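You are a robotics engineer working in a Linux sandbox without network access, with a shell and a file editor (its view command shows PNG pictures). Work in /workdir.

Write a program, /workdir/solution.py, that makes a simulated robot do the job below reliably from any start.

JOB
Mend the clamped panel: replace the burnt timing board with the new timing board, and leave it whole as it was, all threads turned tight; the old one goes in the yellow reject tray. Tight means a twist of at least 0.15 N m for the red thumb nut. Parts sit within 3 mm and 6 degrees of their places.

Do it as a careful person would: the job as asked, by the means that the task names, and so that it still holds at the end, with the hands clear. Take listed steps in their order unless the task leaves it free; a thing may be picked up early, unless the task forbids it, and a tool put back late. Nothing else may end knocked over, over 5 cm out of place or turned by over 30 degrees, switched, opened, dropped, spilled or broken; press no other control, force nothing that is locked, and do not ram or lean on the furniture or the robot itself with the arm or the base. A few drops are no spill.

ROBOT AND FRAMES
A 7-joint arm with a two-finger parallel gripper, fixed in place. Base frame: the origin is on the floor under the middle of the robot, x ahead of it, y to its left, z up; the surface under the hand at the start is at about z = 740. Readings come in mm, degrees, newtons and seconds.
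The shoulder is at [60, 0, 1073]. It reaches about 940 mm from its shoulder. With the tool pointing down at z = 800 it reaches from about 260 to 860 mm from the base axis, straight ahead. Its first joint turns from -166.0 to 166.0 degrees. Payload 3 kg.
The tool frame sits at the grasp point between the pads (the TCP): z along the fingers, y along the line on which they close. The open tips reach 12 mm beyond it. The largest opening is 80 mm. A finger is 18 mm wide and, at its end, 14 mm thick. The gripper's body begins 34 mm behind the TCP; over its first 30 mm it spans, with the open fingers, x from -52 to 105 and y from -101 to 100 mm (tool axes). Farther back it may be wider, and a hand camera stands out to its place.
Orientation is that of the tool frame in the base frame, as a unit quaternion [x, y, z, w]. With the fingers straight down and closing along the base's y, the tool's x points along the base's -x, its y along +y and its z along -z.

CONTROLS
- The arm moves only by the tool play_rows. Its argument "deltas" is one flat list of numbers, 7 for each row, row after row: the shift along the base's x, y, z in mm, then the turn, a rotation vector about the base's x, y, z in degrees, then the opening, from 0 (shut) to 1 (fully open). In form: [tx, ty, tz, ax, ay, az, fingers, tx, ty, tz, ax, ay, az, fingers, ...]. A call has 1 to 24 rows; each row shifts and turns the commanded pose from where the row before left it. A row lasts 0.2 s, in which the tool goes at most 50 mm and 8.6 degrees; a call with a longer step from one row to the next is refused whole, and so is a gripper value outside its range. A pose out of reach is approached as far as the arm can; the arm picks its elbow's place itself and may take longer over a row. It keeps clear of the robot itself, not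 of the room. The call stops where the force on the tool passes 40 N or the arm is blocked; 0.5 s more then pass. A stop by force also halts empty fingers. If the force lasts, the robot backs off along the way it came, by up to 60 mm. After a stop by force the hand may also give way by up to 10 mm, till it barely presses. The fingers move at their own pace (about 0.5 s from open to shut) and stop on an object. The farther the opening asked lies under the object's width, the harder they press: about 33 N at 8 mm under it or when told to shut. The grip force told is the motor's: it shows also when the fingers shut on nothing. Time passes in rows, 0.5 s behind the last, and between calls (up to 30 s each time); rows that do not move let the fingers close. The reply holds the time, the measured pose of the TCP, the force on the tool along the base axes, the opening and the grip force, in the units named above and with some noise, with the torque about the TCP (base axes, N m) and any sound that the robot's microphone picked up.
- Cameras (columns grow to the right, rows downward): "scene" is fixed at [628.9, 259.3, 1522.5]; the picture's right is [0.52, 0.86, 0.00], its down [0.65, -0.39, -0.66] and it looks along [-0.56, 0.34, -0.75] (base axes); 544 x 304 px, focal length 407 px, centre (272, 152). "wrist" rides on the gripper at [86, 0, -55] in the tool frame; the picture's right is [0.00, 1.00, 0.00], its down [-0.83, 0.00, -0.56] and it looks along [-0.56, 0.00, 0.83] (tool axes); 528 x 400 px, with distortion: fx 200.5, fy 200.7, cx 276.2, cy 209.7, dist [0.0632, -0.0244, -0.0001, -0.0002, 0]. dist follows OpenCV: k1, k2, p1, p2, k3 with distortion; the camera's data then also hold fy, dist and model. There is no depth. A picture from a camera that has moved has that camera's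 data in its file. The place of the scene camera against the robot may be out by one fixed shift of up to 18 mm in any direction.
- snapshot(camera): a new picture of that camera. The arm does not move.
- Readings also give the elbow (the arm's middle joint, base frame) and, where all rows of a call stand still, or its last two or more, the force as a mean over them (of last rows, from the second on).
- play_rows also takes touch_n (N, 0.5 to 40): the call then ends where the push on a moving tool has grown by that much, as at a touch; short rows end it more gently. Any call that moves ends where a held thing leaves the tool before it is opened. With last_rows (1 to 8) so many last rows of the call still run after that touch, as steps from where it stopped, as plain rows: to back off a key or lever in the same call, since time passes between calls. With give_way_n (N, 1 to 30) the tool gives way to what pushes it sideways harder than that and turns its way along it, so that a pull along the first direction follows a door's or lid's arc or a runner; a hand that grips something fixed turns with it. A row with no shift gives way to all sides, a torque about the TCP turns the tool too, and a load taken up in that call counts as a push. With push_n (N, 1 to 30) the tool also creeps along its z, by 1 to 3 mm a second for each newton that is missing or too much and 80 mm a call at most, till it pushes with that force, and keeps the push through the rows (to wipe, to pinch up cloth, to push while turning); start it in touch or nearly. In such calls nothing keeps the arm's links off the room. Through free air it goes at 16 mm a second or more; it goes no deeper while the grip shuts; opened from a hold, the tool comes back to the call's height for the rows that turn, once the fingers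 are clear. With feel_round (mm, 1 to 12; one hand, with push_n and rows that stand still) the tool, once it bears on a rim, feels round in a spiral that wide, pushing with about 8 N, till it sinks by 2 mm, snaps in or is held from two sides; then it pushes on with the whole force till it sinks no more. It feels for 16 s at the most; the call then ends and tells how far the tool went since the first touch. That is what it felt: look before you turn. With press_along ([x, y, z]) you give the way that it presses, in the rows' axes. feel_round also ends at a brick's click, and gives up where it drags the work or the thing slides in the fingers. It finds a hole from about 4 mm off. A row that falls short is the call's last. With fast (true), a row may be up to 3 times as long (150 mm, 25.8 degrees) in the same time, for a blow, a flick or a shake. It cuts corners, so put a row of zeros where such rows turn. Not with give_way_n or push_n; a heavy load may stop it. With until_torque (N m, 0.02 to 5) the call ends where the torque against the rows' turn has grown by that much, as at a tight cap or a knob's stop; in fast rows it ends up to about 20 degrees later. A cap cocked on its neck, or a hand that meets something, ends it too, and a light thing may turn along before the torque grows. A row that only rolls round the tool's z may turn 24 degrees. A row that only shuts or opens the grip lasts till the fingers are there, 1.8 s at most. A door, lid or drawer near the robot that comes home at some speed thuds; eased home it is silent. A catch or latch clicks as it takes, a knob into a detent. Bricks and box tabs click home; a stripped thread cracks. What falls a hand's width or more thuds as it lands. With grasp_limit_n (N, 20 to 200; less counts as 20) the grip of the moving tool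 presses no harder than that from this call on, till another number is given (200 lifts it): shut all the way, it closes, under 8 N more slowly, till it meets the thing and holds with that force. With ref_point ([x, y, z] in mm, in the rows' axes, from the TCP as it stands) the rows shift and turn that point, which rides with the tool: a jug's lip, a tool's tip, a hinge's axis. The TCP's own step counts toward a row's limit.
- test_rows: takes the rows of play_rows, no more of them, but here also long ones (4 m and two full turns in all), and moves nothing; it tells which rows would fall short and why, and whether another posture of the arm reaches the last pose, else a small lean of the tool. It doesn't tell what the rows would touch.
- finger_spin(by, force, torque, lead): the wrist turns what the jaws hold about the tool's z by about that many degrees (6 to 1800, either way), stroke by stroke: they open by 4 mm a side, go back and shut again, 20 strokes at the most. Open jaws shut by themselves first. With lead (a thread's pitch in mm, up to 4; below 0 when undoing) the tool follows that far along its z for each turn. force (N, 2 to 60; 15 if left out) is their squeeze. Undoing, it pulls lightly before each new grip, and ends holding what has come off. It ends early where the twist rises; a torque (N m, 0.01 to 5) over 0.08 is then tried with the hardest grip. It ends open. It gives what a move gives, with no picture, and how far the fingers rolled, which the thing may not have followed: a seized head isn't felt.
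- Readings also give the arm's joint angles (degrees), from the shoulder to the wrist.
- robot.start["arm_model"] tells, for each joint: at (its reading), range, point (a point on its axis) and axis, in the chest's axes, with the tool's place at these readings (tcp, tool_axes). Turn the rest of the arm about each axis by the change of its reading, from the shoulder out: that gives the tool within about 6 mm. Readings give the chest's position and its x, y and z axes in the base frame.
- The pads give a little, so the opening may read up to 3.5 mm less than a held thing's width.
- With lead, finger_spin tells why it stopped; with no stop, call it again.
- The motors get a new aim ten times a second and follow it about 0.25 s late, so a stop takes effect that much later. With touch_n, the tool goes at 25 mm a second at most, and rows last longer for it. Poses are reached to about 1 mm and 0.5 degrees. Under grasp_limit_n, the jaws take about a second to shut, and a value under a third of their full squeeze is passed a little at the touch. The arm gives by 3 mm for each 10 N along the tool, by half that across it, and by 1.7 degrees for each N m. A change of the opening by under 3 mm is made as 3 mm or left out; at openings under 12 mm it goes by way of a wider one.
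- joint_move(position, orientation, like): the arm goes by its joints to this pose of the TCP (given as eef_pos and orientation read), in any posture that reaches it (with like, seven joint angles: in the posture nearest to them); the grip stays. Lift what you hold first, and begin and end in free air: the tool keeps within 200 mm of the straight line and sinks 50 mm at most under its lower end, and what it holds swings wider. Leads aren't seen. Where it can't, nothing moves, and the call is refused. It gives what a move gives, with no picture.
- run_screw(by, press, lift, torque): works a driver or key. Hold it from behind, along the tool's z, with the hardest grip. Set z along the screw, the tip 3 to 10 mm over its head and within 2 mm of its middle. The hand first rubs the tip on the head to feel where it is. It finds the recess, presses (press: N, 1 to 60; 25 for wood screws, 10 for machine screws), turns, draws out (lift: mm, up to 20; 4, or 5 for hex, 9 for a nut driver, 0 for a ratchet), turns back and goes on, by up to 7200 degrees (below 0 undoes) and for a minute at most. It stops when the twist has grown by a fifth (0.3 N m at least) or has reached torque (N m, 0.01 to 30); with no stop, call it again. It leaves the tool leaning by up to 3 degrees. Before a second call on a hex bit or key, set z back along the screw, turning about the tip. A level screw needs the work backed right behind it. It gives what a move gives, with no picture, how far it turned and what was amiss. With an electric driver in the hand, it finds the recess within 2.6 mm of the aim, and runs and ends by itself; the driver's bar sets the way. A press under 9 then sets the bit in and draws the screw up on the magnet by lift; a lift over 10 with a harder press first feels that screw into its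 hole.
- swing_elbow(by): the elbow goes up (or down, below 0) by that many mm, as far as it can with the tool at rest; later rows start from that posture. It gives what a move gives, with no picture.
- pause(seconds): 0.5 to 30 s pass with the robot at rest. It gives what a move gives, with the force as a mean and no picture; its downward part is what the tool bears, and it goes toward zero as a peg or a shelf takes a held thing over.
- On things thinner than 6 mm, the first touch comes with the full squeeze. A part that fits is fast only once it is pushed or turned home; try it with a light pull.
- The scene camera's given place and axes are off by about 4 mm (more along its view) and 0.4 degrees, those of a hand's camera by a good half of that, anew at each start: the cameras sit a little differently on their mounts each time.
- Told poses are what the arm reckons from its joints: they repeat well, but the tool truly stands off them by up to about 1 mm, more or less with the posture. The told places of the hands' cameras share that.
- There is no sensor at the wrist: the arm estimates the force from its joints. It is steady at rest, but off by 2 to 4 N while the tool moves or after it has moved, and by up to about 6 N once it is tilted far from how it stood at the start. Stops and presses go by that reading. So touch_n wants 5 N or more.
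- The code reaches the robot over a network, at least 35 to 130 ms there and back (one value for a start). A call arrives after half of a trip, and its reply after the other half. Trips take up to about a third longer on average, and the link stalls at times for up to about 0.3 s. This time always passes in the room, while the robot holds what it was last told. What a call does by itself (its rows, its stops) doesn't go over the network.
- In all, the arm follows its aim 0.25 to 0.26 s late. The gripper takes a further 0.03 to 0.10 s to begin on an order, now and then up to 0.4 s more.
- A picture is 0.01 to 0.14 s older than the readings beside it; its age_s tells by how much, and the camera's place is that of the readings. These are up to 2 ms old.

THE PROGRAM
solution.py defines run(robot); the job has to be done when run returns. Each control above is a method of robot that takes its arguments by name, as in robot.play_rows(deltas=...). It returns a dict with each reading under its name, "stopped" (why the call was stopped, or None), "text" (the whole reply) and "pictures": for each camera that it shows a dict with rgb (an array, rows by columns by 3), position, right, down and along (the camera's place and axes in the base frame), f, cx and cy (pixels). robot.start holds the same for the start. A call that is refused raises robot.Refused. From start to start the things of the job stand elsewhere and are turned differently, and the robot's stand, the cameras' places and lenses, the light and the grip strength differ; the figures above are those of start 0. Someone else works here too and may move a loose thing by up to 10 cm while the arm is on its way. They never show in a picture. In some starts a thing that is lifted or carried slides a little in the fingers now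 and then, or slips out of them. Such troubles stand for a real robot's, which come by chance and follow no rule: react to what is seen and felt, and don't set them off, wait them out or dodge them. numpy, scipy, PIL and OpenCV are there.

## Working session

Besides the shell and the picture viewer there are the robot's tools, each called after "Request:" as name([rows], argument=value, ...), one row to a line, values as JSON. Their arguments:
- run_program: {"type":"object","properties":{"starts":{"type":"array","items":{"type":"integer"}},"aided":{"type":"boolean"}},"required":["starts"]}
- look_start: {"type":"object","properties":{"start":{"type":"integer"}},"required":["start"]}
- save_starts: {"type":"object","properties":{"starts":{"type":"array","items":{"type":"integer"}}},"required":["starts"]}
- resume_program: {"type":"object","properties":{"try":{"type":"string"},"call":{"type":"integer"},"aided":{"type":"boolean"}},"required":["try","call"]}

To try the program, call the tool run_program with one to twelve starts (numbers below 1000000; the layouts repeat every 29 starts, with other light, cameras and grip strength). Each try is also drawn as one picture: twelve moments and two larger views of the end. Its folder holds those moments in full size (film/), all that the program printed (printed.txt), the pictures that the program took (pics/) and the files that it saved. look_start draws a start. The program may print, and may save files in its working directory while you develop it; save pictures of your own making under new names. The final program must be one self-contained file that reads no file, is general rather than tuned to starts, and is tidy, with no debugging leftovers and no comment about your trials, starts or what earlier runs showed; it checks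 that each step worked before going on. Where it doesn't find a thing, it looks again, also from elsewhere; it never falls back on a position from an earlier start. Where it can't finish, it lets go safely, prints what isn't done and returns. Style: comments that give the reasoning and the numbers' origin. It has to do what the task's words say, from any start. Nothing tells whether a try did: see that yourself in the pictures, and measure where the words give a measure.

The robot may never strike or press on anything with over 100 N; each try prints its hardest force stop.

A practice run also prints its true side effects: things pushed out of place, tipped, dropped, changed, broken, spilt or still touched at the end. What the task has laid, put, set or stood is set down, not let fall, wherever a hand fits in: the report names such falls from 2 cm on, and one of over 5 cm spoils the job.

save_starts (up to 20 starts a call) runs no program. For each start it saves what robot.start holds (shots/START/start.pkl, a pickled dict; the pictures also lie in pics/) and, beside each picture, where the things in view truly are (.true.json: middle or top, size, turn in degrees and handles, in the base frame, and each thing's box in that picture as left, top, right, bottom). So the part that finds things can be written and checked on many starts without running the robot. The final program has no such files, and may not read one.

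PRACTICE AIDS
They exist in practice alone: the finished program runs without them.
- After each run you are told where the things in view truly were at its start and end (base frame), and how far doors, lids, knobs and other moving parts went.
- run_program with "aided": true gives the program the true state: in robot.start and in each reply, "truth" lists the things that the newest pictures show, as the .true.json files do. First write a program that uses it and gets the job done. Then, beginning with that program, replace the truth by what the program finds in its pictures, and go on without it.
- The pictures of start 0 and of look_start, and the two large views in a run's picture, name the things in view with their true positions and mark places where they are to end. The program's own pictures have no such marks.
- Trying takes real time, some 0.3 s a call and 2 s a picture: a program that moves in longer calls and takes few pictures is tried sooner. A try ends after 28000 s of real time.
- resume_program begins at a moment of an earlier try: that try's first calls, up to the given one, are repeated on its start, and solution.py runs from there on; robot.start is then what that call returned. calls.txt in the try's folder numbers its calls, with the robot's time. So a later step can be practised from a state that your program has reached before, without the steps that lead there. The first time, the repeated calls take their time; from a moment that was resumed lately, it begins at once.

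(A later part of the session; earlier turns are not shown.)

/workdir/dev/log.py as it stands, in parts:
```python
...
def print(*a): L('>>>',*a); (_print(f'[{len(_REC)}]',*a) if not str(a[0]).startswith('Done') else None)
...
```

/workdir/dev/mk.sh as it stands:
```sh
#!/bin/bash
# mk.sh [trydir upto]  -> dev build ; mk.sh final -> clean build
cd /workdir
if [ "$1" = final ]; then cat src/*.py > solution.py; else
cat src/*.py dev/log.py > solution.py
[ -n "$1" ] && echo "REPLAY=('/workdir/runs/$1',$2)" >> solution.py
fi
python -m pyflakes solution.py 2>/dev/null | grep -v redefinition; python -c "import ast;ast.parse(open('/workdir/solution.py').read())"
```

```bash
cd /workdir; cat src/c_arm.py
```

```text
# ---------------------------------------------------------------- the arm

class GiveUp(Exception):
    """A step can't be finished."""


class Mishap(Exception):
    """A part has got away or isn't where it was seen: the step starts again."""


FINGER_TIP = 12.0  # mm beyond the tool's point
TOUCH = 7.0        # N; the force reading wanders by up to 4 N in a move
STILL = np.zeros(6)
WRIST_HEIGHT, WRIST_REACH = 210.0, 795.0  # mm over the tool, and from the shoulder (stretched: 807)
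OVERHEAD = 1080.0  # the tool's height that clears the instruction boards (1005 mm) on the bench
NEAREST = 300.0    # mm from the base axis; the told limit is 260


def hand_points(opening):
    """A net over the hand's underside (tool frame): pads, slanting fingers and body."""
    pad = net((-9, 9), (0, 14), (FINGER_TIP, FINGER_TIP), 3)
    slant = [(x, y, z) for x in (-9, 0, 9) for y, z in ((16, -4), (20, -12), (24, -20), (29, -30))]
    finger = np.vstack([pad, slant]) + [0, opening / 2, 0]
    return np.vstack([finger, finger * [1, -1, 1], net((-52, 105), (-101, 101), (-34, -34), 9)])


class Arm:
    """Moves the tool, and keeps track of the pose that it was last told (`aim`)."""

    def __init__(self, robot):
        self.robot = robot
        model = robot.start["arm_model"]
        self.roll_range = model["range"][6]
        self.shoulder = np.add(robot.start["chest position"], model["point"][1])
        self.held_width = None  # set while a part is held, so that a slip is noticed
        self.sounds = ""
        self._read(robot.start)
        self.aim, self.opening = self.tool, self.width

    def _read(self, reply):
        self.reply = reply
        self.tool = pose(*reply["eef_pos"])
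        self.tool[:3, :3] = Rotation.from_quat(reply["orientation"]).as_matrix()
        self.width = reply["grip_width"]
        self.sounds += "".join(line for line in reply["text"].split("\n") if line.startswith("heard"))

    def play(self, steps, openings=None, **options):
        """Plays one call's rows and tells whether it was stopped or fell short."""
        # The robot rounds each row to a tenth; rounding the running sum keeps that from adding up.
        steps = np.diff(np.round(np.cumsum([STILL] + list(steps), 0), 1), axis=0)
        openings = [self.opening] * len(steps) if openings is None else openings
        rows = np.column_stack([steps, np.clip(np.array(openings) / 80, 0, 1)])
        self._read(self.robot.play_rows(deltas=rows.ravel().tolist(), **options))
        self.opening = openings[-1]
        for step in steps:
            self.aim = moved(self.aim, step)
        stopped = (bool(self.reply["stopped"]) or "out of reach" in self.reply["text"]
                   or abs(between(self.tool, self.aim)).max() > 10)
        if stopped:
            self.aim = self.tool
        if self.held_width is not None and self.width < 0.5 * self.held_width:
            raise Mishap("it slipped out of the fingers")
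        return stopped

    def follow(self, frames, pace=45.0, **options):
        """Goes through the frames (`pace` mm a row), resting at each None; tells whether it was stopped."""
        steps, last = [], self.aim
        for frame in frames:
            if frame is None:
                steps += [STILL] if steps else []
                continue
            step = between(last, frame)
            if abs(step).max() > 0.05:
                count = int(np.ceil(max(np.linalg.norm(step[:3]) / pace, np.linalg.norm(step[3:]) / 8.3)))
                steps, last = steps + [step / count] * count, frame
        return any(self.play(steps[i:i + 24], **options) for i in range(0, len(steps), 24))

    def settle(self, target):
        """Goes the last bit to a pose in free air. The tool moves in steps of 1 mm and 0.5 degrees along
        its own axes, so half a step is left alone, and only part of more is taken out at a time."""
        if all(self.follow([target], 5, touch_n=TOUCH + 2) for _ in range(3)):
            return
        axes = target[:3, :3]
        for _ in range(4):
            error = between(self.tool, target).reshape(2, 3) @ axes
            error = np.where(abs(error) > [[0.6], [0.35]], 0.65 * error, 0)
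            if not error.any() or self.play([(error @ axes.T).ravel()]):
                break
        self.aim = target

    def shift(self, z, pace=20.0, **options):
        return self.follow([lifted(self.aim, z)], pace, **options)

    def feel(self, target, beyond=0.0, pace=3.0, way=(0, 0, -1)):
        """Goes along `way` till it touches, at most `beyond` past the target. Tells how far short
        of the target it is. A stray force reading can end a move, so an early touch is tried twice."""
        def short(frame):
            return (target[:3, 3] - frame[:3, 3]) @ way

        for _ in range(4):
            before = short(self.tool)
            end = moved(self.aim, np.r_[np.array(way) * (short(self.aim) + beyond), 0, 0, 0])
            touched = self.follow([end], pace, touch_n=TOUCH)
            if not touched or min(before - short(self.tool), short(self.tool)) < 1.5:
                break
        return short(self.tool)

    def fingers(self, opening):
        self.held_width = None
        self.play([STILL], [opening])

    def within_reach(self, tool):
        """That pose, brought nearer to the shoulder or farther from the base as far as is needed."""
        rise = tool[2, 3] + WRIST_HEIGHT - self.shoulder[2]
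        outward = tool[:2, 3] - self.shoulder[:2]
        farthest = np.sqrt(WRIST_REACH ** 2 - rise ** 2)
        xy = self.shoulder[:2] + outward * min(1, farthest / np.linalg.norm(outward))
        return moved(tool, np.r_[xy * max(1, NEAREST / np.linalg.norm(xy)) - tool[:2, 3], 0, 0, 0, 0])

    def turn_to(self, target):
        """The turn about the vertical to that pose that leaves the last joint nearest the middle of
        its range, and the room then left to that joint. The joint also takes up the arm's swing."""
        swing = wrap(np.degrees(np.arctan2(target[1, 3], target[0, 3])
                                - np.arctan2(self.aim[1, 3], self.aim[0, 3])))
        turn = wrap(yaw_of(target) - yaw_of(self.aim))
        off_middle = self.reply["joint angles"][6] + swing - turn - np.mean(self.roll_range)
        return turn + off_middle - wrap(off_middle), np.ptp(self.roll_range) / 2 - abs(wrap(off_middle))

    def strain(self, tool):
        """How awkward a pose is: mm beyond the reach, and degrees within 20 of the last joint's end."""
        return (np.linalg.norm(between(tool, self.within_reach(tool))[:2])
                + max(0, 20 - self.turn_to(tool)[1]))

    def way_to(self, target, spacing):
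        """Frames along the straight line to a pose."""
        turn, _ = self.turn_to(target)
        step = between(self.aim, moved(target, [0, 0, 0, 0, 0, -turn]))
        count = int(np.ceil(max(np.linalg.norm(step[:2]) / spacing, abs(turn) / 8, 1)))
        return [moved(moved(self.aim, step * share), [0, 0, 0, 0, 0, turn * share])
                for share in np.linspace(0, 1, count + 1)]

    def wrist_turned_over(self):
        """A hand that leans in line with the forearm can turn the wrist over; it then runs into its limits."""
        return abs(self.reply["joint angles"][4]) > 90

    def tool_at(self, joints):
        """The tool's pose at these joint angles, by the arm's model."""
        model = self.robot.start["arm_model"]
        chain = pose(*self.robot.start["chest position"])
        for angle, point, axis in zip(np.subtract(joints, model["at"]), model["point"], model["axis"]):
            chain = chain @ moved(pose(*point), np.r_[0, 0, 0, angle * np.array(axis)]) @ inverse(pose(*point))
        tool = pose(*model["tcp"])
        tool[:3, :3] = Rotation.from_matrix(np.transpose(model["tool_axes"])).as_matrix()
        return chain @ tool

    def take_posture(self, joints):
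        """Goes to these joint angles in parts of 60 degrees; false where the robot finds no way."""
        start = self.reply["joint angles"]
        count = int(np.ceil(abs(np.subtract(joints, start)).max() / 60))
        for like in np.linspace(start, joints, count + 1)[1:]:
            tool = self.tool_at(like)
            try:
                self._read(self.robot.joint_move(position=tool[:3, 3].tolist(), like=like.tolist(),
                                                 orientation=Rotation.from_matrix(tool[:3, :3]).as_quat().tolist()))
            except self.robot.Refused:
                return False
            self.aim = self.tool
        return True

    def get_ready(self):
        """Takes a plain posture, elbow up, with the hand over all that stands on the bench.

        The arm may begin hooked behind the pole on its stand (at x -160, y 180; 1.5 m high). It then
        draws the hand back round the pole, and turns to the front while it stands nearly upright.
        """
        self.shift(max(0, OVERHEAD - self.aim[2, 3]), 40)
        x, y, z = self.aim[:3, 3]
        bearing = np.degrees(np.arctan2(y - self.shoulder[1], x - self.shoulder[0]))
        ready = [min(bearing, 80), -18, 0, 135, 0, 63, 0]
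        if self.take_posture(ready):
            return
        way = self.way_to(self.tool_at(ready), 40)
        rows = [np.r_[between(one, other), 1] for one, other in zip(way, way[1:])]
        if "fall short" not in self.robot.test_rows(deltas=np.ravel(rows).tolist())["text"]:
            self.follow(way)
            return
        for tool in (pose(-380, 380, z, -90), pose(-420, 0, z, 0)):
            self.follow(self.way_to(tool @ DOWN, 40))
        postures = ([150, -15, 35, 130, 0, 60, 0], [150, -10, 35, 30, 0, 60, 0], [80, -10, 0, 30, 0, 60, 0], ready)
        if not all(self.take_posture(joints) for joints in postures):
            raise Mishap("the arm doesn't get past the pole on its stand")
```

```bash
cd /workdir; dev/mk.sh final; cp -r src /tmp/src_056; awk 'length>120' solution.py | wc -l; grep -n -i -E "truth|open\(|pickle|import os|REPLAY" solution.py; wc -l solution.py
```

```text
0
1627 solution.py
```

Request:
run_program(starts=[20,21,22,23,24,25,26,27,28,300])

```text
start 20: the program ran to its end; ended at 744 s after 476 calls; force stops 0; side effects: none; picture: runs/056_start20/film.png
truly, at the start (base frame, mm): new timing board middle [297.0, 589.0, 761.0], turned 8.0 degrees; shield cover middle [30.0, 691.0, 789.0], turned 0.0 degrees; amber cable link middle [60.0, 673.0, 780.0], turned 0.0 degrees; red thumb nut middle [-17.0, 713.0, 797.0], turned 0.0 degrees; red thumb nut middle [77.0, 713.0, 797.0], turned 0.0 degrees; yellow reject tray top [270.0, 733.0, 744.0], turned -180.0 degrees; small brown carton left bottom flap middle [480.0, 543.0, 748.0], turned to 0.0 degrees (shut 90.0, open 0.0); small brown carton front bottom flap middle [515.0, 539.0, 742.0], turned to 0.0 degrees (shut 90.0, open 0.0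); small brown carton left wall middle [480.0, 623.0, 748.0], turned to 2.0 degrees (shut 90.0, open 0.0); board rest middle [297.0, 589.0, 749.0], turned 8.0 degrees; small brown carton back bottom flap middle [665.0, 539.0, 751.0], turned to 0.0 degrees (shut 90.0, open 0.0)
truly, at the end (base frame, mm): shield cover middle [30.0, 691.0, 789.0], turned 0.0 degrees; amber cable link middle [60.0, 673.0, 780.0], turned 0.0 degrees; red thumb nut middle [-17.0, 713.0, 797.0], turned 45.0 degrees; red thumb nut middle [77.0, 713.0, 797.0], turned 45.0 degrees; burnt timing board middle [269.0, 733.0, 747.0], turned 90.0 degrees; yellow reject tray top [270.0, 733.0, 744.0], turned -180.0 degrees; yellow reject tray middle [270.0, 733.0, 751.0], turned 0.0 degrees; timing board leaflet middle [163.0, 972.0, 873.0], turned 3.0 degrees; board rest middle [297.0, 589.0, 749.0], turned 8.0 degrees; clear lens middle [-188.0, 768.0, 755.0], turned -180.0 degrees; clear lens middle [-188.0, 813.0, 755.0], turned -180.0 degrees; push rivet middle [-188.0, 858.0, 751.0], turned -180.0 degrees; clear lens middle [-232.0, 768.0, 755.0], turned -180.0 degrees; corner guide middle [-188.0, 903.0, 760.0], turned 0.0 degrees; clear lens middle [-232.0, 813.0, 755.0], turned -180.0 degrees; push rivet middle [-232.0, 858.0, 751.0], turned -180.0 degrees
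truly, parts that move: small brown carton left bottom flap turns from 90 (shut) to 0 (open) degrees: 0 at the start, 0 to 0 on the way, 0 at the end; small brown carton front bottom flap turns from 90 (shut) to 0 (open) degrees: 0 at the start, 0 to 0 on the way, 0 at the end; small brown carton left wall turns from 90 (shut) to 0 (open) degrees: 2 at the start, 2 to 2 on the way, 2 at the end; small brown carton back bottom flap turns from 90 (shut) to 0 (open) degrees: 0 at the start, 0 to 0 on the way, 0 at the end; small brown carton left top flap turns from 90 (shut) to 0 (open) degrees: 0 at the start, 0 to 0 on the way, 0 at the end; small brown carton front top flap turns from 90 (shut) to 0 (open) degrees: 0 at the start, 0 to 0 on the way, 0 at the end
Done: find the panel and the parts
Done: take off the right thumb nut
Done: take off the left thumb nut
Done: take off the shield cover
Done: take off the right cable link
Done: take off the left cable link
Done: lay the burnt board in the reject tray
Done: fit the new timing board
Done: plug in the left cable link
Done: plug in the right cable link
Done: put the shield cover on
Done: tighten the left thumb nut
Done: tighten the right thumb nut

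start 21: the program ran to its end; ended at 743 s after 471 calls; force stops 0; side effects: none; picture: runs/056_start21/film.png
truly, at the start (base frame, mm): new timing board middle [551.0, 180.0, 761.0], turned -31.0 degrees; shield cover middle [439.0, 468.0, 789.0], turned -45.0 degrees; amber cable link middle [405.0, 476.0, 780.0], turned -45.0 degrees; amber cable link middle [448.0, 433.0, 780.0], turned -45.0 degrees; red thumb nut middle [421.0, 516.0, 797.0], turned -45.0 degrees; red thumb nut middle [488.0, 450.0, 797.0], turned -45.0 degrees; burnt timing board middle [448.0, 476.0, 775.0], turned -45.0 degrees; yellow reject tray top [639.0, 327.0, 744.0], turned 135.0 degrees; board rest middle [551.0, 180.0, 749.0], turned -31.0 degrees; yellow reject tray middle [639.0, 327.0, 751.0], turned -45.0 degrees
truly, at the end (base frame, mm): new timing board middle [447.0, 476.0, 775.0], turned -45.0 degrees; shield cover middle [439.0, 468.0, 789.0], turned -45.0 degrees; amber cable link middle [405.0, 476.0, 780.0], turned -45.0 degrees; amber cable link middle [448.0, 433.0, 780.0], turned -45.0 degrees; red thumb nut middle [421.0, 516.0, 797.0], turned 11.0 degrees; red thumb nut middle [488.0, 450.0, 797.0], turned 13.0 degrees; burnt timing board middle [639.0, 327.0, 747.0], turned 45.0 degrees; yellow reject tray top [639.0, 327.0, 744.0], turned 135.0 degrees; yellow reject tray middle [639.0, 327.0, 751.0], turned -45.0 degrees; timing board leaflet middle [740.0, 615.0, 873.0], turned -45.0 degrees; clear lens middle [339.0, 676.0, 755.0], turned 135.0 degrees; board rest middle [551.0, 180.0, 749.0], turned -31.0 degrees; clear lens middle [371.0, 708.0, 755.0], turned 135.0 degrees; push rivet middle [403.0, 740.0, 751.0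], turned 135.0 degrees; clear lens middle [308.0, 707.0, 755.0], turned 135.0 degrees; corner guide middle [435.0, 771.0, 760.0], turned -45.0 degrees
truly, parts that move: small brown carton left bottom flap turns from 90 (shut) to 0 (open) degrees: 0 at the start, 0 to 0 on the way, 0 at the end; small brown carton left wall turns from 90 (shut) to 0 (open) degrees: 2 at the start, 2 to 2 on the way, 2 at the end; small brown carton left top flap turns from 90 (shut) to 0 (open) degrees: 0 at the start, 0 to 0 on the way, 0 at the end; small brown carton front bottom flap turns from 90 (shut) to 0 (open) degrees: 0 at the start, 0 to 0 on the way, 0 at the end; small brown carton front top flap turns from 90 (shut) to 0 (open) degrees: 0 at the start, 0 to 0 on the way, 0 at the end
Done: find the panel and the parts
Done: take off the right thumb nut
Done: take off the left thumb nut
Done: take off the shield cover
Done: take off the right cable link
Done: take off the left cable link
Done: lay the burnt board in the reject tray
Done: fit the new timing board
Done: plug in the left cable link
Done: plug in the right cable link
Done: put the shield cover on
Done: tighten the left thumb nut
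Done: tighten the right thumb nut

start 22: the program ran to its end; ended at 753 s after 470 calls; force stops 0; side effects: none; picture: runs/056_start22/film.png
truly, at the start (base frame, mm): new timing board middle [560.0, 173.0, 761.0], turned -27.0 degrees; shield cover middle [439.0, 468.0, 789.0], turned -45.0 degrees; amber cable link middle [405.0, 476.0, 780.0], turned -45.0 degrees; amber cable link middle [448.0, 433.0, 780.0], turned -45.0 degrees; red thumb nut middle [421.0, 516.0, 797.0], turned -45.0 degrees; red thumb nut middle [488.0, 450.0, 797.0], turned -45.0 degrees; yellow reject tray top [639.0, 327.0, 744.0], turned 135.0 degrees; clear lens middle [339.0, 676.0, 755.0], turned 135.0 degrees; clear lens middle [308.0, 707.0, 755.0], turned 135.0 degrees; clear lens middle [277.0, 738.0, 755.0], turned 135.0 degrees; clear lens middle [371.0, 708.0, 755.0], turned 135.0 degrees
truly, at the end (base frame, mm): shield cover middle [440.0, 467.0, 789.0], turned -45.0 degrees; amber cable link middle [405.0, 476.0, 780.0], turned -44.0 degrees; amber cable link middle [448.0, 433.0, 780.0], turned -45.0 degrees; red thumb nut middle [421.0, 516.0, 797.0], turned 33.0 degrees; red thumb nut middle [488.0, 450.0, 797.0], turned 0.0 degrees; burnt timing board middle [638.0, 327.0, 747.0], turned 45.0 degrees; yellow reject tray top [639.0, 327.0, 744.0], turned 135.0 degrees; yellow reject tray middle [639.0, 327.0, 751.0], turned -45.0 degrees; timing board leaflet middle [731.0, 559.0, 873.0], turned -51.0 degrees; clear lens middle [339.0, 676.0, 755.0], turned 135.0 degrees; clear lens middle [371.0, 708.0, 755.0], turned 135.0 degrees; board rest middle [560.0, 173.0, 749.0], turned -27.0 degrees; push rivet middle [403.0,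 740.0, 751.0], turned 135.0 degrees; clear lens middle [308.0, 707.0, 755.0], turned 135.0 degrees; corner guide middle [435.0, 771.0, 760.0], turned -45.0 degrees; clear lens middle [340.0, 739.0, 755.0], turned 135.0 degrees
truly, parts that move: small brown carton left bottom flap turns from 90 (shut) to 0 (open) degrees: 0 at the start, 0 to 0 on the way, 0 at the end; small brown carton left wall turns from 90 (shut) to 0 (open) degrees: 2 at the start, 2 to 2 on the way, 2 at the end; small brown carton left top flap turns from 90 (shut) to 0 (open) degrees: 0 at the start, 0 to 0 on the way, 0 at the end; small brown carton front bottom flap turns from 90 (shut) to 0 (open) degrees: 0 at the start, 0 to 0 on the way, 0 at the end; small brown carton front top flap turns from 90 (shut) to 0 (open) degrees: 0 at the start, 0 to 0 on the way, 0 at the end
Done: find the panel and the parts
Done: take off the right thumb nut
Done: take off the left thumb nut
Done: take off the shield cover
Done: take off the right cable link
Done: take off the left cable link
Done: lay the burnt board in the reject tray
Done: fit the new timing board
Done: plug in the left cable link
Done: plug in the right cable link
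Done: put the shield cover on
Done: tighten the left thumb nut
Done: tighten the right thumb nut

start 23: the program ran to its end; ended at 767 s after 486 calls; force stops 0; side effects: none; picture: runs/056_start23/film.png
truly, at the start (base frame, mm): new timing board middle [347.0, 549.0, 761.0], turned 16.0 degrees; shield cover middle [80.0, 691.0, 789.0], turned 0.0 degrees; red thumb nut middle [33.0, 713.0, 797.0], turned 0.0 degrees; red thumb nut middle [127.0, 713.0, 797.0], turned 0.0 degrees; yellow reject tray top [320.0, 733.0, 744.0], turned -180.0 degrees
truly, at the end (base frame, mm): shield cover middle [81.0, 692.0, 789.0], turned 0.0 degrees; red thumb nut middle [33.0, 713.0, 797.0], turned 45.0 degrees; red thumb nut middle [127.0, 713.0, 797.0], turned 45.0 degrees; burnt timing board middle [320.0, 733.0, 747.0], turned 89.0 degrees; yellow reject tray top [320.0, 733.0, 744.0], turned -180.0 degrees; yellow reject tray middle [320.0, 733.0, 751.0], turned 0.0 degrees; timing board leaflet middle [206.0, 964.0, 873.0], turned -11.0 degrees; clear lens middle [-138.0, 768.0, 755.0], turned -180.0 degrees; board rest middle [347.0, 549.0, 749.0], turned 16.0 degrees; clear lens middle [-138.0, 813.0, 755.0], turned -180.0 degrees; push rivet middle [-138.0, 858.0, 751.0], turned -180.0 degrees; clear lens middle [-182.0, 768.0, 755.0], turned -180.0 degrees; corner guide middle [-138.0, 903.0, 760.0], turned 0.0 degrees; clear lens middle [-182.0, 813.0, 755.0], turned -180.0 degrees; push rivet middle [-182.0, 858.0, 751.0], turned -180.0 degrees; pink parts mat middle [-182.0, 858.0, 745.0], turned 0.0 degrees
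truly, parts that move: small brown carton left bottom flap turns from 90 (shut) to 0 (open) degrees: 0 at the start, 0 to 0 on the way, 0 at the end; small brown carton left wall turns from 90 (shut) to 0 (open) degrees: 2 at the start, 2 to 2 on the way, 2 at the end; small brown carton left top flap turns from 90 (shut) to 0 (open) degrees: 0 at the start, 0 to 0 on the way, 0 at the end; small brown carton front bottom flap turns from 90 (shut) to 0 (open) degrees: 0 at the start, 0 to 0 on the way, 0 at the end; small brown carton front top flap turns from 90 (shut) to 0 (open) degrees: 0 at the start, 0 to 0 on the way, 0 at the end
Done: find the panel and the parts
Done: take off the right thumb nut
Done: take off the left thumb nut
Done: take off the shield cover
Done: take off the right cable link
Done: take off the left cable link
Done: lay the burnt board in the reject tray
Done: fit the new timing board
Done: plug in the left cable link
Done: plug in the right cable link
Done: put the shield cover on
Done: tighten the left thumb nut
Done: tighten the right thumb nut

start 24: the program ran to its end; ended at 798 s after 504 calls; force stops 0; side effects: none; picture: runs/056_start24/film.png
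truly, at the start (base frame, mm): new timing board middle [290.0, 533.0, 761.0], turned -19.0 degrees; shield cover middle [80.0, 691.0, 789.0], turned 0.0 degrees; amber cable link middle [50.0, 673.0, 780.0], turned 0.0 degrees; amber cable link middle [110.0, 673.0, 780.0], turned 0.0 degrees; red thumb nut middle [33.0, 713.0, 797.0], turned 0.0 degrees; red thumb nut middle [127.0, 713.0, 797.0], turned 0.0 degrees; yellow reject tray top [320.0, 733.0, 744.0], turned 180.0 degrees; clear lens middle [-138.0, 768.0, 755.0], turned 180.0 degrees; clear lens middle [-182.0, 768.0, 755.0], turned 180.0 degrees; clear lens middle [-226.0, 768.0, 755.0], turned 180.0 degrees
truly, at the end (base frame, mm): shield cover middle [81.0, 691.0, 789.0], turned 0.0 degrees; amber cable link middle [50.0, 673.0, 780.0], turned 0.0 degrees; amber cable link middle [110.0, 673.0, 780.0], turned 0.0 degrees; red thumb nut middle [33.0, 713.0, 797.0], turned 15.0 degrees; red thumb nut middle [127.0, 713.0, 797.0], turned 109.0 degrees; burnt timing board middle [320.0, 732.0, 747.0], turned 90.0 degrees; yellow reject tray top [320.0, 733.0, 744.0], turned 180.0 degrees; yellow reject tray middle [320.0, 733.0, 751.0], turned 0.0 degrees; timing board leaflet middle [157.0, 1003.0, 873.0], turned 1.0 degrees; board rest middle [290.0, 533.0, 749.0], turned -19.0 degrees; clear lens middle [-138.0, 768.0, 755.0], turned 180.0 degrees; clear lens middle [-138.0, 813.0, 755.0], turned 180.0 degrees; push rivet middle [-138.0, 858.0, 751.0], turned 180.0 degrees; clear lens middle [-182.0, 768.0, 755.0], turned 180.0 degrees; corner guide middle [-138.0, 903.0, 760.0], turned 0.0 degrees; clear lens middle [-182.0, 813.0, 755.0], turned 180.0 degrees
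truly, parts that move: small brown carton left bottom flap turns from 90 (shut) to 0 (open) degrees: 0 at the start, 0 to 0 on the way, 0 at the end; small brown carton left wall turns from 90 (shut) to 0 (open) degrees: 2 at the start, 2 to 2 on the way, 2 at the end; small brown carton left top flap turns from 90 (shut) to 0 (open) degrees: 0 at the start, 0 to 0 on the way, 0 at the end; small brown carton front bottom flap turns from 90 (shut) to 0 (open) degrees: 0 at the start, 0 to 0 on the way, 0 at the end; small brown carton front top flap turns from 90 (shut) to 0 (open) degrees: 0 at the start, 0 to 0 on the way, 0 at the end
Done: find the panel and the parts
While trying to take off the right thumb nut: it slipped out of the fingers.
While trying to take off the right thumb nut: it slipped out of the fingers.
Done: take off the right thumb nut
Done: take off the left thumb nut
Done: take off the shield cover
Done: take off the right cable link
Done: take off the left cable link
Done: lay the burnt board in the reject tray
Done: fit the new timing board
Done: plug in the left cable link
Done: plug in the right cable link
Done: put the shield cover on
Done: tighten the left thumb nut
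Done: tighten the right thumb nut

start 25: the program ran to its end; ended at 787 s after 473 calls; force stops 0; side effects: none; picture: runs/056_start25/film.png
truly, at the start (base frame, mm): new timing board middle [246.0, 592.0, 761.0], turned -2.0 degrees; shield cover middle [30.0, 691.0, 789.0], turned 0.0 degrees; red thumb nut middle [-17.0, 713.0, 797.0], turned 0.0 degrees; red thumb nut middle [77.0, 713.0, 797.0], turned 0.0 degrees; yellow reject tray top [270.0, 733.0, 744.0], turned -180.0 degrees
truly, at the end (base frame, mm): shield cover middle [29.0, 692.0, 789.0], turned 0.0 degrees; red thumb nut middle [-17.0, 713.0, 797.0], turned 65.0 degrees; red thumb nut middle [77.0, 713.0, 797.0], turned 46.0 degrees; burnt timing board middle [272.0, 734.0, 747.0], turned -89.0 degrees; yellow reject tray top [270.0, 733.0, 744.0], turned -180.0 degrees; yellow reject tray middle [270.0, 733.0, 751.0], turned 0.0 degrees; board rest middle [246.0, 592.0, 749.0], turned -2.0 degrees; timing board leaflet middle [172.0, 1000.0, 873.0], turned 3.0 degrees; clear lens middle [-188.0, 768.0, 755.0], turned -180.0 degrees; clear lens middle [-188.0, 813.0, 755.0], turned -180.0 degrees; push rivet middle [-188.0, 858.0, 751.0], turned -180.0 degrees; clear lens middle [-232.0, 768.0, 755.0], turned -180.0 degrees; corner guide middle [-188.0, 903.0, 760.0], turned 0.0 degrees; clear lens middle [-232.0, 813.0, 755.0], turned -180.0 degrees; push rivet middle [-232.0, 858.0, 751.0], turned -180.0 degrees; pink parts mat middle [-232.0, 858.0, 745.0], turned 0.0 degrees
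truly, parts that move: small brown carton left bottom flap turns from 90 (shut) to 0 (open) degrees: 0 at the start, 0 to 0 on the way, 0 at the end; small brown carton left wall turns from 90 (shut) to 0 (open) degrees: 2 at the start, 2 to 2 on the way, 2 at the end; small brown carton left top flap turns from 90 (shut) to 0 (open) degrees: 0 at the start, 0 to 0 on the way, 0 at the end; small brown carton front bottom flap turns from 90 (shut) to 0 (open) degrees: 0 at the start, 0 to 0 on the way, 0 at the end; small brown carton front top flap turns from 90 (shut) to 0 (open) degrees: 0 at the start, 0 to 0 on the way, 0 at the end
Done: find the panel and the parts
Done: take off the right thumb nut
Done: take off the left thumb nut
Done: take off the shield cover
Done: take off the right cable link
Done: take off the left cable link
Done: lay the burnt board in the reject tray
Done: fit the new timing board
Done: plug in the left cable link
Done: plug in the right cable link
Done: put the shield cover on
Done: tighten the left thumb nut
Done: tighten the right thumb nut

start 26: the program ran to its end; ended at 824 s after 502 calls; force stops 0; side effects: none; picture: runs/056_start26/film.png
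truly, at the start (base frame, mm): new timing board middle [493.0, 196.0, 761.0], turned -60.0 degrees; shield cover middle [439.0, 468.0, 789.0], turned -45.0 degrees; red thumb nut middle [421.0, 516.0, 797.0], turned -45.0 degrees; red thumb nut middle [488.0, 450.0, 797.0], turned -45.0 degrees; yellow reject tray top [639.0, 327.0, 744.0], turned 135.0 degrees; clear lens middle [339.0, 676.0, 755.0], turned 135.0 degrees; clear lens middle [308.0, 707.0, 755.0], turned 135.0 degrees; clear lens middle [371.0, 708.0, 755.0], turned 135.0 degrees; clear lens middle [277.0, 738.0, 755.0], turned 135.0 degrees; clear lens middle [340.0, 739.0, 755.0], turned 135.0 degrees; push rivet middle [403.0, 740.0, 751.0], turned 135.0 degrees; clear lens middle [309.0, 770.0, 755.0], turned 135.0 degrees
truly, at the end (base frame, mm): shield cover middle [439.0, 467.0, 789.0], turned -45.0 degrees; red thumb nut middle [421.0, 516.0, 797.0], turned 75.0 degrees; red thumb nut middle [488.0, 450.0, 797.0], turned 1.0 degrees; burnt timing board middle [635.0, 326.0, 747.0], turned 46.0 degrees; yellow reject tray top [639.0, 327.0, 744.0], turned 135.0 degrees; timing board leaflet middle [712.0, 561.0, 873.0], turned -39.0 degrees; yellow reject tray middle [639.0, 327.0, 751.0], turned -45.0 degrees; board rest middle [493.0, 196.0, 749.0], turned -60.0 degrees; clear lens middle [339.0, 676.0, 755.0], turned 135.0 degrees; clear lens middle [371.0, 708.0, 755.0], turned 135.0 degrees; push rivet middle [403.0, 740.0, 751.0], turned 135.0 degrees; clear lens middle [308.0, 707.0, 755.0], turned 135.0 degrees; corner guide middle [435.0, 771.0, 760.0], turned -45.0 degrees; clear lens middle [340.0, 739.0, 755.0], turned 135.0 degrees; push rivet middle [372.0, 771.0, 751.0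], turned 135.0 degrees; pink parts mat middle [372.0, 771.0, 745.0], turned -45.0 degrees
truly, parts that move: small brown carton left bottom flap turns from 90 (shut) to 0 (open) degrees: 0 at the start, 0 to 0 on the way, 0 at the end; small brown carton left wall turns from 90 (shut) to 0 (open) degrees: 2 at the start, 2 to 2 on the way, 2 at the end; small brown carton left top flap turns from 90 (shut) to 0 (open) degrees: 0 at the start, 0 to 0 on the way, 0 at the end; small brown carton front bottom flap turns from 90 (shut) to 0 (open) degrees: 0 at the start, 0 to 0 on the way, 0 at the end; small brown carton front top flap turns from 90 (shut) to 0 (open) degrees: 0 at the start, 0 to 0 on the way, 0 at the end; small brown carton back top flap turns from 90 (shut) to 0 (open) degrees: 0 at the start, 0 to 0 on the way, 0 at the end; small brown carton back bottom flap turns from 90 (shut) to 0 (open) degrees: 0 at the start, 0 to 0 on the way, 0 at the end; small brown carton back wall turns from 90 (shut) to 0 (open) degrees: 178 at the start, 178 to 178 on the way, 178 at the end
Done: find the panel and the parts
Done: take off the right thumb nut
While trying to take off the left thumb nut: it slipped out of the fingers.
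Done: take off the left thumb nut
Done: take off the shield cover
Done: take off the right cable link
Done: take off the left cable link
Done: lay the burnt board in the reject tray
Done: fit the new timing board
Done: plug in the left cable link
Done: plug in the right cable link
Done: put the shield cover on
Done: tighten the left thumb nut
Done: tighten the right thumb nut

start 27: the program ran to its end; ended at 792 s after 504 calls; force stops 0; side effects: none; picture: runs/056_start27/film.png
truly, at the start (base frame, mm): new timing board middle [272.0, 464.0, 761.0], turned -10.0 degrees; shield cover middle [80.0, 641.0, 789.0], turned 0.0 degrees; amber cable link middle [50.0, 623.0, 780.0], turned 0.0 degrees; amber cable link middle [110.0, 623.0, 780.0], turned 0.0 degrees; red thumb nut middle [33.0, 663.0, 797.0], turned 0.0 degrees; red thumb nut middle [127.0, 663.0, 797.0], turned 0.0 degrees; yellow reject tray top [320.0, 683.0, 744.0], turned 180.0 degrees; clear lens middle [-182.0, 718.0, 755.0], turned 180.0 degrees; clear lens middle [-138.0, 718.0, 755.0], turned 180.0 degrees; clear lens middle [-226.0, 718.0, 755.0], turned 180.0 degrees; clear lens middle [-182.0, 763.0, 755.0], turned 180.0 degrees; clear lens middle [-138.0, 763.0, 755.0], turned 180.0 degrees; clear lens middle [-226.0, 763.0, 755.0], turned 180.0 degrees
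truly, at the end (base frame, mm): shield cover middle [80.0, 641.0, 789.0], turned 0.0 degrees; amber cable link middle [50.0, 623.0, 780.0], turned 0.0 degrees; amber cable link middle [110.0, 623.0, 780.0], turned 0.0 degrees; red thumb nut middle [33.0, 663.0, 797.0], turned 56.0 degrees; red thumb nut middle [127.0, 663.0, 797.0], turned 43.0 degrees; burnt timing board middle [320.0, 683.0, 747.0], turned 90.0 degrees; yellow reject tray top [320.0, 683.0, 744.0], turned 180.0 degrees; yellow reject tray middle [320.0, 683.0, 751.0], turned 0.0 degrees; timing board leaflet middle [185.0, 946.0, 873.0], turned 2.0 degrees; board rest middle [272.0, 464.0, 749.0], turned -10.0 degrees; clear lens middle [-138.0, 763.0, 755.0], turned 180.0 degrees; push rivet middle [-138.0, 808.0, 751.0], turned 180.0 degrees; corner guide middle [-138.0, 853.0, 760.0], turned 0.0 degrees; clear lens middle [-182.0, 763.0, 755.0], turned 180.0 degrees; push rivet middle [-182.0, 808.0, 751.0], turned 180.0 degrees; pink parts mat middle [-182.0, 808.0, 745.0], turned 0.0 degrees
truly, parts that move: small brown carton left bottom flap turns from 90 (shut) to 0 (open) degrees: 0 at the start, 0 to 0 on the way, 0 at the end; small brown carton left wall turns from 90 (shut) to 0 (open) degrees: 2 at the start, 2 to 2 on the way, 2 at the end; small brown carton left top flap turns from 90 (shut) to 0 (open) degrees: 0 at the start, 0 to 0 on the way, 0 at the end; small brown carton front bottom flap turns from 90 (shut) to 0 (open) degrees: 0 at the start, 0 to 0 on the way, 0 at the end; small brown carton front top flap turns from 90 (shut) to 0 (open) degrees: 0 at the start, 0 to 0 on the way, 0 at the end
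Done: find the panel and the parts
Done: take off the right thumb nut
Done: take off the left thumb nut
Done: take off the shield cover
Done: take off the right cable link
Done: take off the left cable link
Done: lay the burnt board in the reject tray
Done: fit the new timing board
Done: plug in the left cable link
Done: plug in the right cable link
Done: put the shield cover on
Done: tighten the left thumb nut
Done: tighten the right thumb nut

start 28: the program ran to its end; ended at 755 s after 469 calls; force stops 0; side effects: none; picture: runs/056_start28/film.png
truly, at the start (base frame, mm): new timing board middle [201.0, 482.0, 761.0], turned -35.0 degrees; shield cover middle [30.0, 641.0, 789.0], turned 0.0 degrees; red thumb nut middle [-17.0, 663.0, 797.0], turned 0.0 degrees; red thumb nut middle [77.0, 663.0, 797.0], turned 0.0 degrees; yellow reject tray top [270.0, 683.0, 744.0], turned -180.0 degrees; small brown carton left bottom flap middle [480.0, 493.0, 748.0], turned to 0.0 degrees (shut 90.0, open 0.0); small brown carton front bottom flap middle [515.0, 489.0, 742.0], turned to 0.0 degrees (shut 90.0, open 0.0); small brown carton left wall middle [480.0, 573.0, 748.0], turned to 2.0 degrees (shut 90.0, open 0.0); small brown carton middle [515.0, 573.0, 742.0], turned 0.0 degrees; board rest middle [201.0, 482.0, 749.0], turned -35.0 degrees; small brown carton back bottom flap middle [665.0, 489.0, 751.0], turned to 0.0 degrees (shut 90.0, open 0.0); small brown carton left top flap middle [480.0, 653.0, 748.0], turned to 0.0 degrees (shut 90.0, open 0.0)
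truly, at the end (base frame, mm): shield cover middle [29.0, 641.0, 789.0], turned 0.0 degrees; red thumb nut middle [-17.0, 663.0, 797.0], turned 45.0 degrees; red thumb nut middle [77.0, 663.0, 797.0], turned 19.0 degrees; burnt timing board middle [269.0, 680.0, 747.0], turned 89.0 degrees; yellow reject tray top [270.0, 683.0, 744.0], turned -180.0 degrees; yellow reject tray middle [270.0, 683.0, 751.0], turned 0.0 degrees; board rest middle [201.0, 482.0, 749.0], turned -35.0 degrees; timing board leaflet middle [138.0, 955.0, 873.0], turned 10.0 degrees; clear lens middle [-188.0, 718.0, 755.0], turned -180.0 degrees; clear lens middle [-188.0, 763.0, 755.0], turned -180.0 degrees; push rivet middle [-188.0, 808.0, 751.0], turned -180.0 degrees; clear lens middle [-232.0, 718.0, 755.0], turned -180.0 degrees; corner guide middle [-188.0, 853.0, 760.0], turned 0.0 degrees; clear lens middle [-232.0, 763.0, 755.0], turned -180.0 degrees; push rivet middle [-232.0, 808.0, 751.0], turned -180.0 degrees; pink parts mat middle [-232.0, 808.0, 745.0], turned 0.0 degrees
truly, parts that move: small brown carton left bottom flap turns from 90 (shut) to 0 (open) degrees: 0 at the start, 0 to 0 on the way, 0 at the end; small brown carton front bottom flap turns from 90 (shut) to 0 (open) degrees: 0 at the start, 0 to 0 on the way, 0 at the end; small brown carton left wall turns from 90 (shut) to 0 (open) degrees: 2 at the start, 2 to 2 on the way, 2 at the end; small brown carton back bottom flap turns from 90 (shut) to 0 (open) degrees: 0 at the start, 0 to 0 on the way, 0 at the end; small brown carton left top flap turns from 90 (shut) to 0 (open) degrees: 0 at the start, 0 to 0 on the way, 0 at the end; small brown carton front top flap turns from 90 (shut) to 0 (open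) degrees: 0 at the start, 0 to 0 on the way, 0 at the end
Done: find the panel and the parts
Done: take off the right thumb nut
Done: take off the left thumb nut
Done: take off the shield cover
Done: take off the right cable link
Done: take off the left cable link
Done: lay the burnt board in the reject tray
Done: fit the new timing board
Done: plug in the left cable link
Done: plug in the right cable link
Done: put the shield cover on
Done: tighten the left thumb nut
Done: tighten the right thumb nut

start 300: the program ran to its end; ended at 786 s after 469 calls; force stops 0; side effects: none; picture: runs/056_start300/film.png
truly, at the start (base frame, mm): new timing board middle [339.0, 569.0, 761.0], turned -14.0 degrees; shield cover middle [130.0, 691.0, 789.0], turned 0.0 degrees; red thumb nut middle [83.0, 713.0, 797.0], turned 0.0 degrees; red thumb nut middle [177.0, 713.0, 797.0], turned 0.0 degrees; yellow reject tray top [370.0, 733.0, 744.0], turned 180.0 degrees; clear lens middle [-132.0, 768.0, 755.0], turned 180.0 degrees; clear lens middle [-88.0, 768.0, 755.0], turned 180.0 degrees; clear lens middle [-176.0, 768.0, 755.0], turned 180.0 degrees; clear lens middle [-132.0, 813.0, 755.0], turned 180.0 degrees; clear lens middle [-88.0, 813.0, 755.0], turned 180.0 degrees; clear lens middle [-176.0, 813.0, 755.0], turned 180.0 degrees
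truly, at the end (base frame, mm): shield cover middle [130.0, 691.0, 789.0], turned 0.0 degrees; red thumb nut middle [83.0, 713.0, 797.0], turned 56.0 degrees; red thumb nut middle [177.0, 713.0, 797.0], turned 34.0 degrees; burnt timing board middle [371.0, 734.0, 747.0], turned 90.0 degrees; yellow reject tray top [370.0, 733.0, 744.0], turned 180.0 degrees; yellow reject tray middle [370.0, 733.0, 751.0], turned 0.0 degrees; board rest middle [339.0, 569.0, 749.0], turned -14.0 degrees; timing board leaflet middle [249.0, 990.0, 873.0], turned 10.0 degrees; clear lens middle [-88.0, 813.0, 755.0], turned 180.0 degrees; push rivet middle [-88.0, 858.0, 751.0], turned 180.0 degrees; corner guide middle [-88.0, 903.0, 760.0], turned 0.0 degrees; clear lens middle [-132.0, 813.0, 755.0], turned 180.0 degrees; push rivet middle [-132.0, 858.0, 751.0], turned 180.0 degrees; pink parts mat middle [-132.0, 858.0, 745.0], turned 0.0 degrees; corner guide middle [-88.0, 948.0, 760.0], turned 0.0 degrees; diffuser post middle [-132.0, 903.0, 760.0], turned 180.0 degrees
truly, parts that move: small brown carton left bottom flap turns from 90 (shut) to 0 (open) degrees: 0 at the start, 0 to 0 on the way, 0 at the end; small brown carton left wall turns from 90 (shut) to 0 (open) degrees: 2 at the start, 2 to 2 on the way, 2 at the end; small brown carton left top flap turns from 90 (shut) to 0 (open) degrees: 0 at the start, 0 to 0 on the way, 0 at the end; small brown carton front top flap turns from 90 (shut) to 0 (open) degrees: 0 at the start, 0 to 0 on the way, 0 at the end; small brown carton front bottom flap turns from 90 (shut) to 0 (open) degrees: 0 at the start, 0 to 0 on the way, 0 at the end
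Done: find the panel and the parts
Done: take off the right thumb nut
Done: take off the left thumb nut
Done: take off the shield cover
Done: take off the right cable link
Done: take off the left cable link
Done: lay the burnt board in the reject tray
Done: fit the new timing board
Done: plug in the left cable link
Done: plug in the right cable link
Done: put the shield cover on
Done: tighten the left thumb nut
Done: tighten the right thumb nut
```

```bash
cd /workdir; ls runs/056_start26 runs/056_start26/film; ls runs/056_start26/pics | tail -8; ls runs/056_start26/pics | wc -l; python -c "
from PIL import Image
print(Image.open('runs/056_start26/film.png').size)"
```

```text
runs/056_start26:
calls.txt
film
film.png
pics
printed.txt
solution.py

runs/056_start26/film:
00_0s.png
01_38s.png
02_62s.png
03_97s.png
04_139s.png
05_200s.png
06_252s.png
07_351s.png
08_493s.png
09_643s.png
10_715s.png
11_824s.png
470_wrist.json
470_wrist.png
472_wrist.json
472_wrist.png
476_wrist.json
476_wrist.png
479_wrist.json
479_wrist.png
136
(1280, 1000)
```

View /workdir/runs/056_start26/film.png

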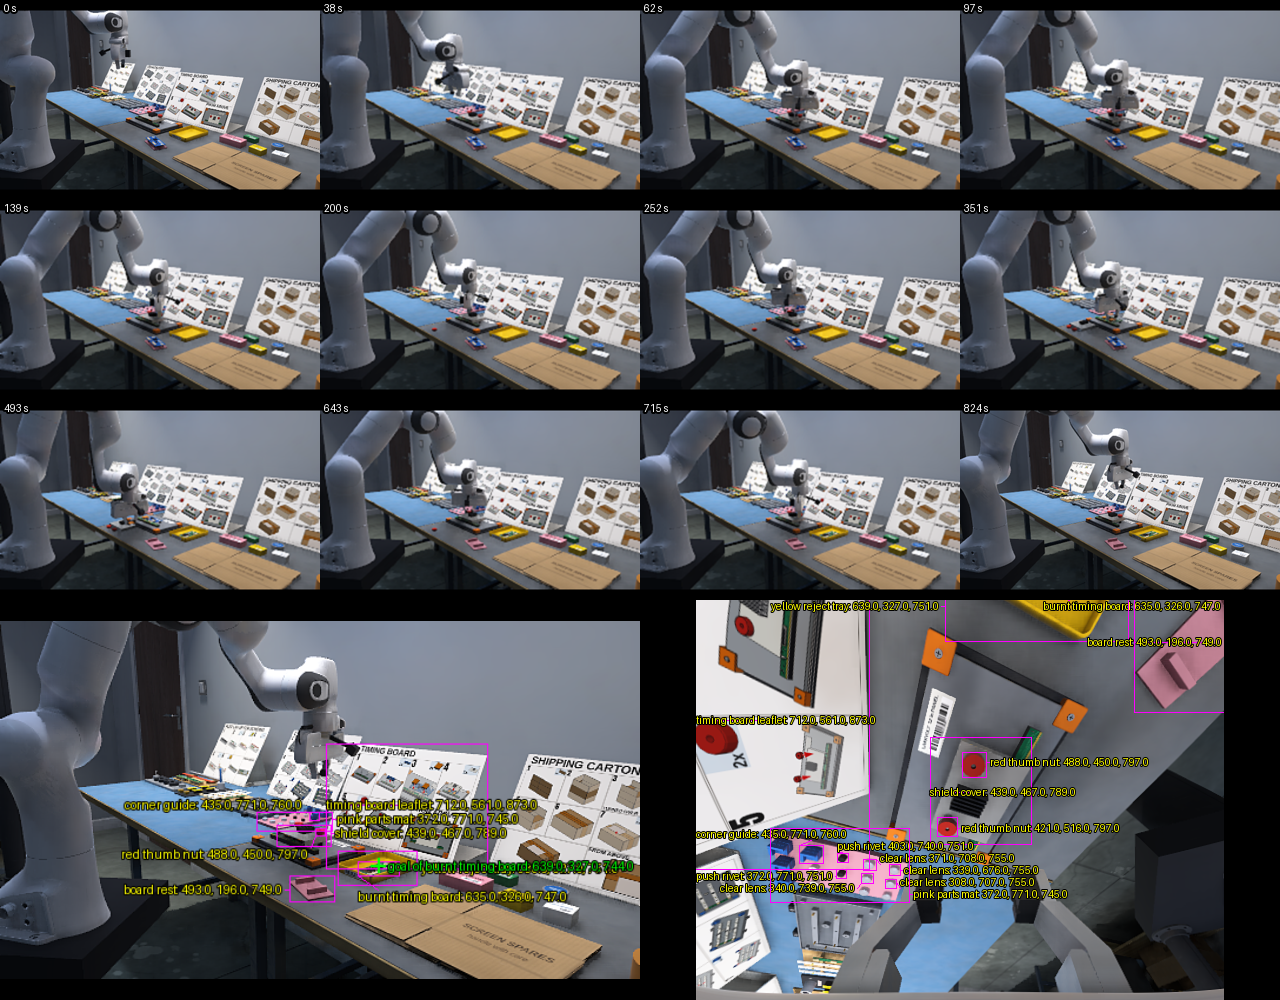

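```bash
cd /workdir; python - <<'E'
import glob,cv2,numpy as np
T=[]
for s in [20,21,22,23,24,25,26,27,28,300]:
    P=sorted(glob.glob(f'runs/056_start{s}/pics/*_wrist.png'))
    im=cv2.imread(P[-14])[20:320,90:450].copy(); cv2.putText(im,f'{s} {P[-14].split("/")[-1][:3]}',(5,20),0,0.7,(0,255,255),2); T.append(im)
T+= [0*T[0]]*2
cv2.imwrite('pics/ends056.png',np.vstack([np.hstack(T[i:i+4]) for i in (0,4,8)]))
E
```

```text
(no output)
```

View /workdir/pics/ends056.png

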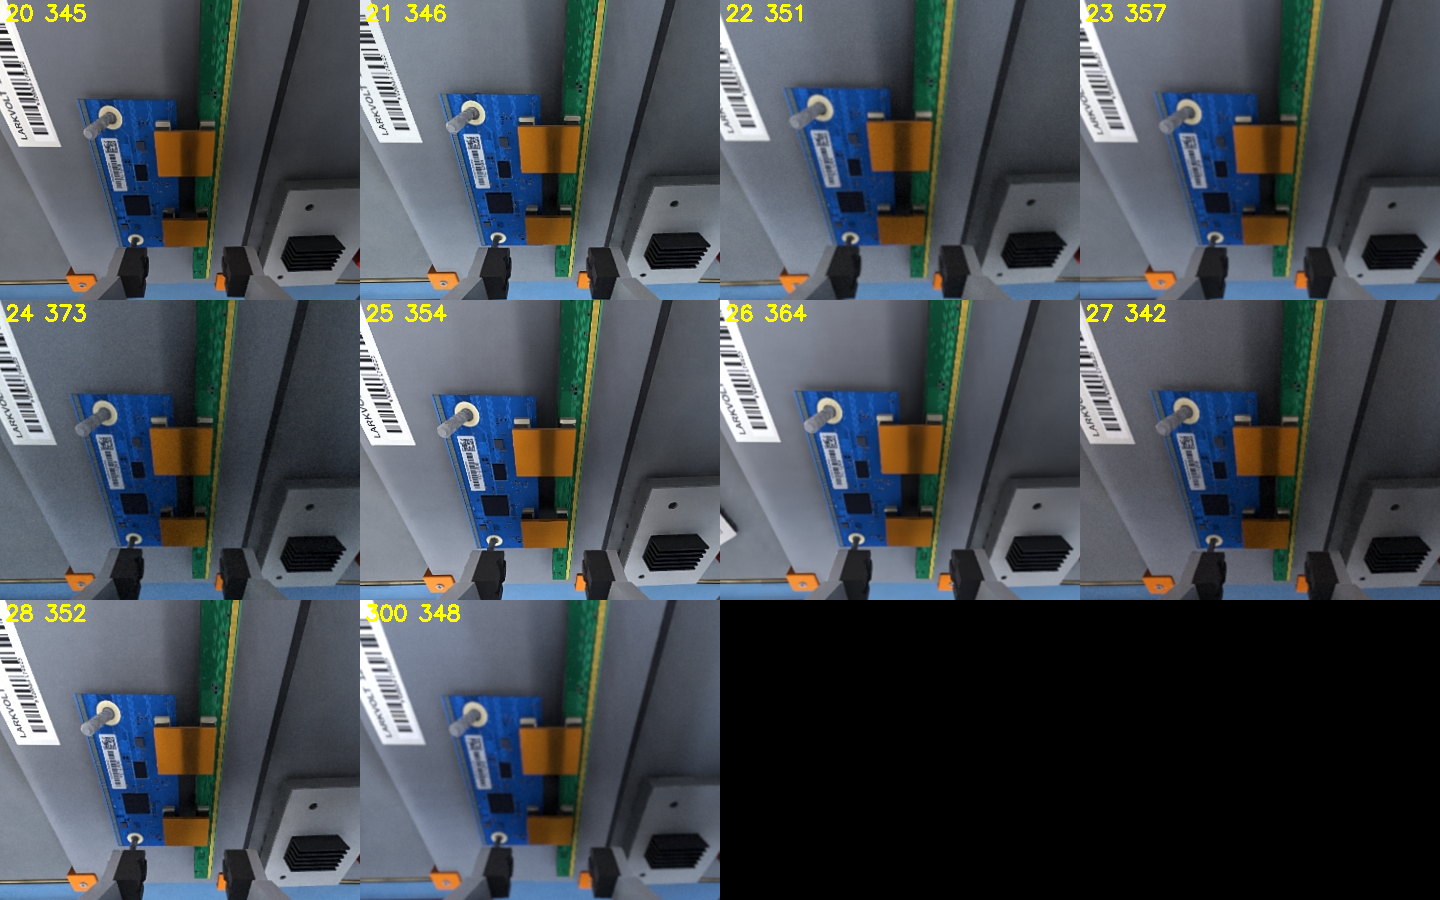

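```bash
cd /workdir; for s in 20 27; do echo "== $s"; grep snapshot runs/056_start$s/calls.txt | tail -14 | awk '{printf "%s(%ds) ",$1,$2}'; tail -1 runs/056_start$s/calls.txt; done; cmp solution.py runs/056_start27/solution.py && echo same
```

```text
== 20
302(459s) 304(463s) 306(465s) 310(468s) 313(474s) 319(482s) 321(484s) 323(486s) 330(493s) 333(500s) 394(607s) 396(609s) 400(613s) 403(621s) 476 744.0 s play_rows
== 27
299(463s) 301(467s) 303(469s) 307(473s) 310(479s) 317(487s) 319(490s) 321(492s) 326(498s) 329(506s) 412(643s) 414(644s) 422(652s) 425(659s) 504 791.9 s play_rows
same
```

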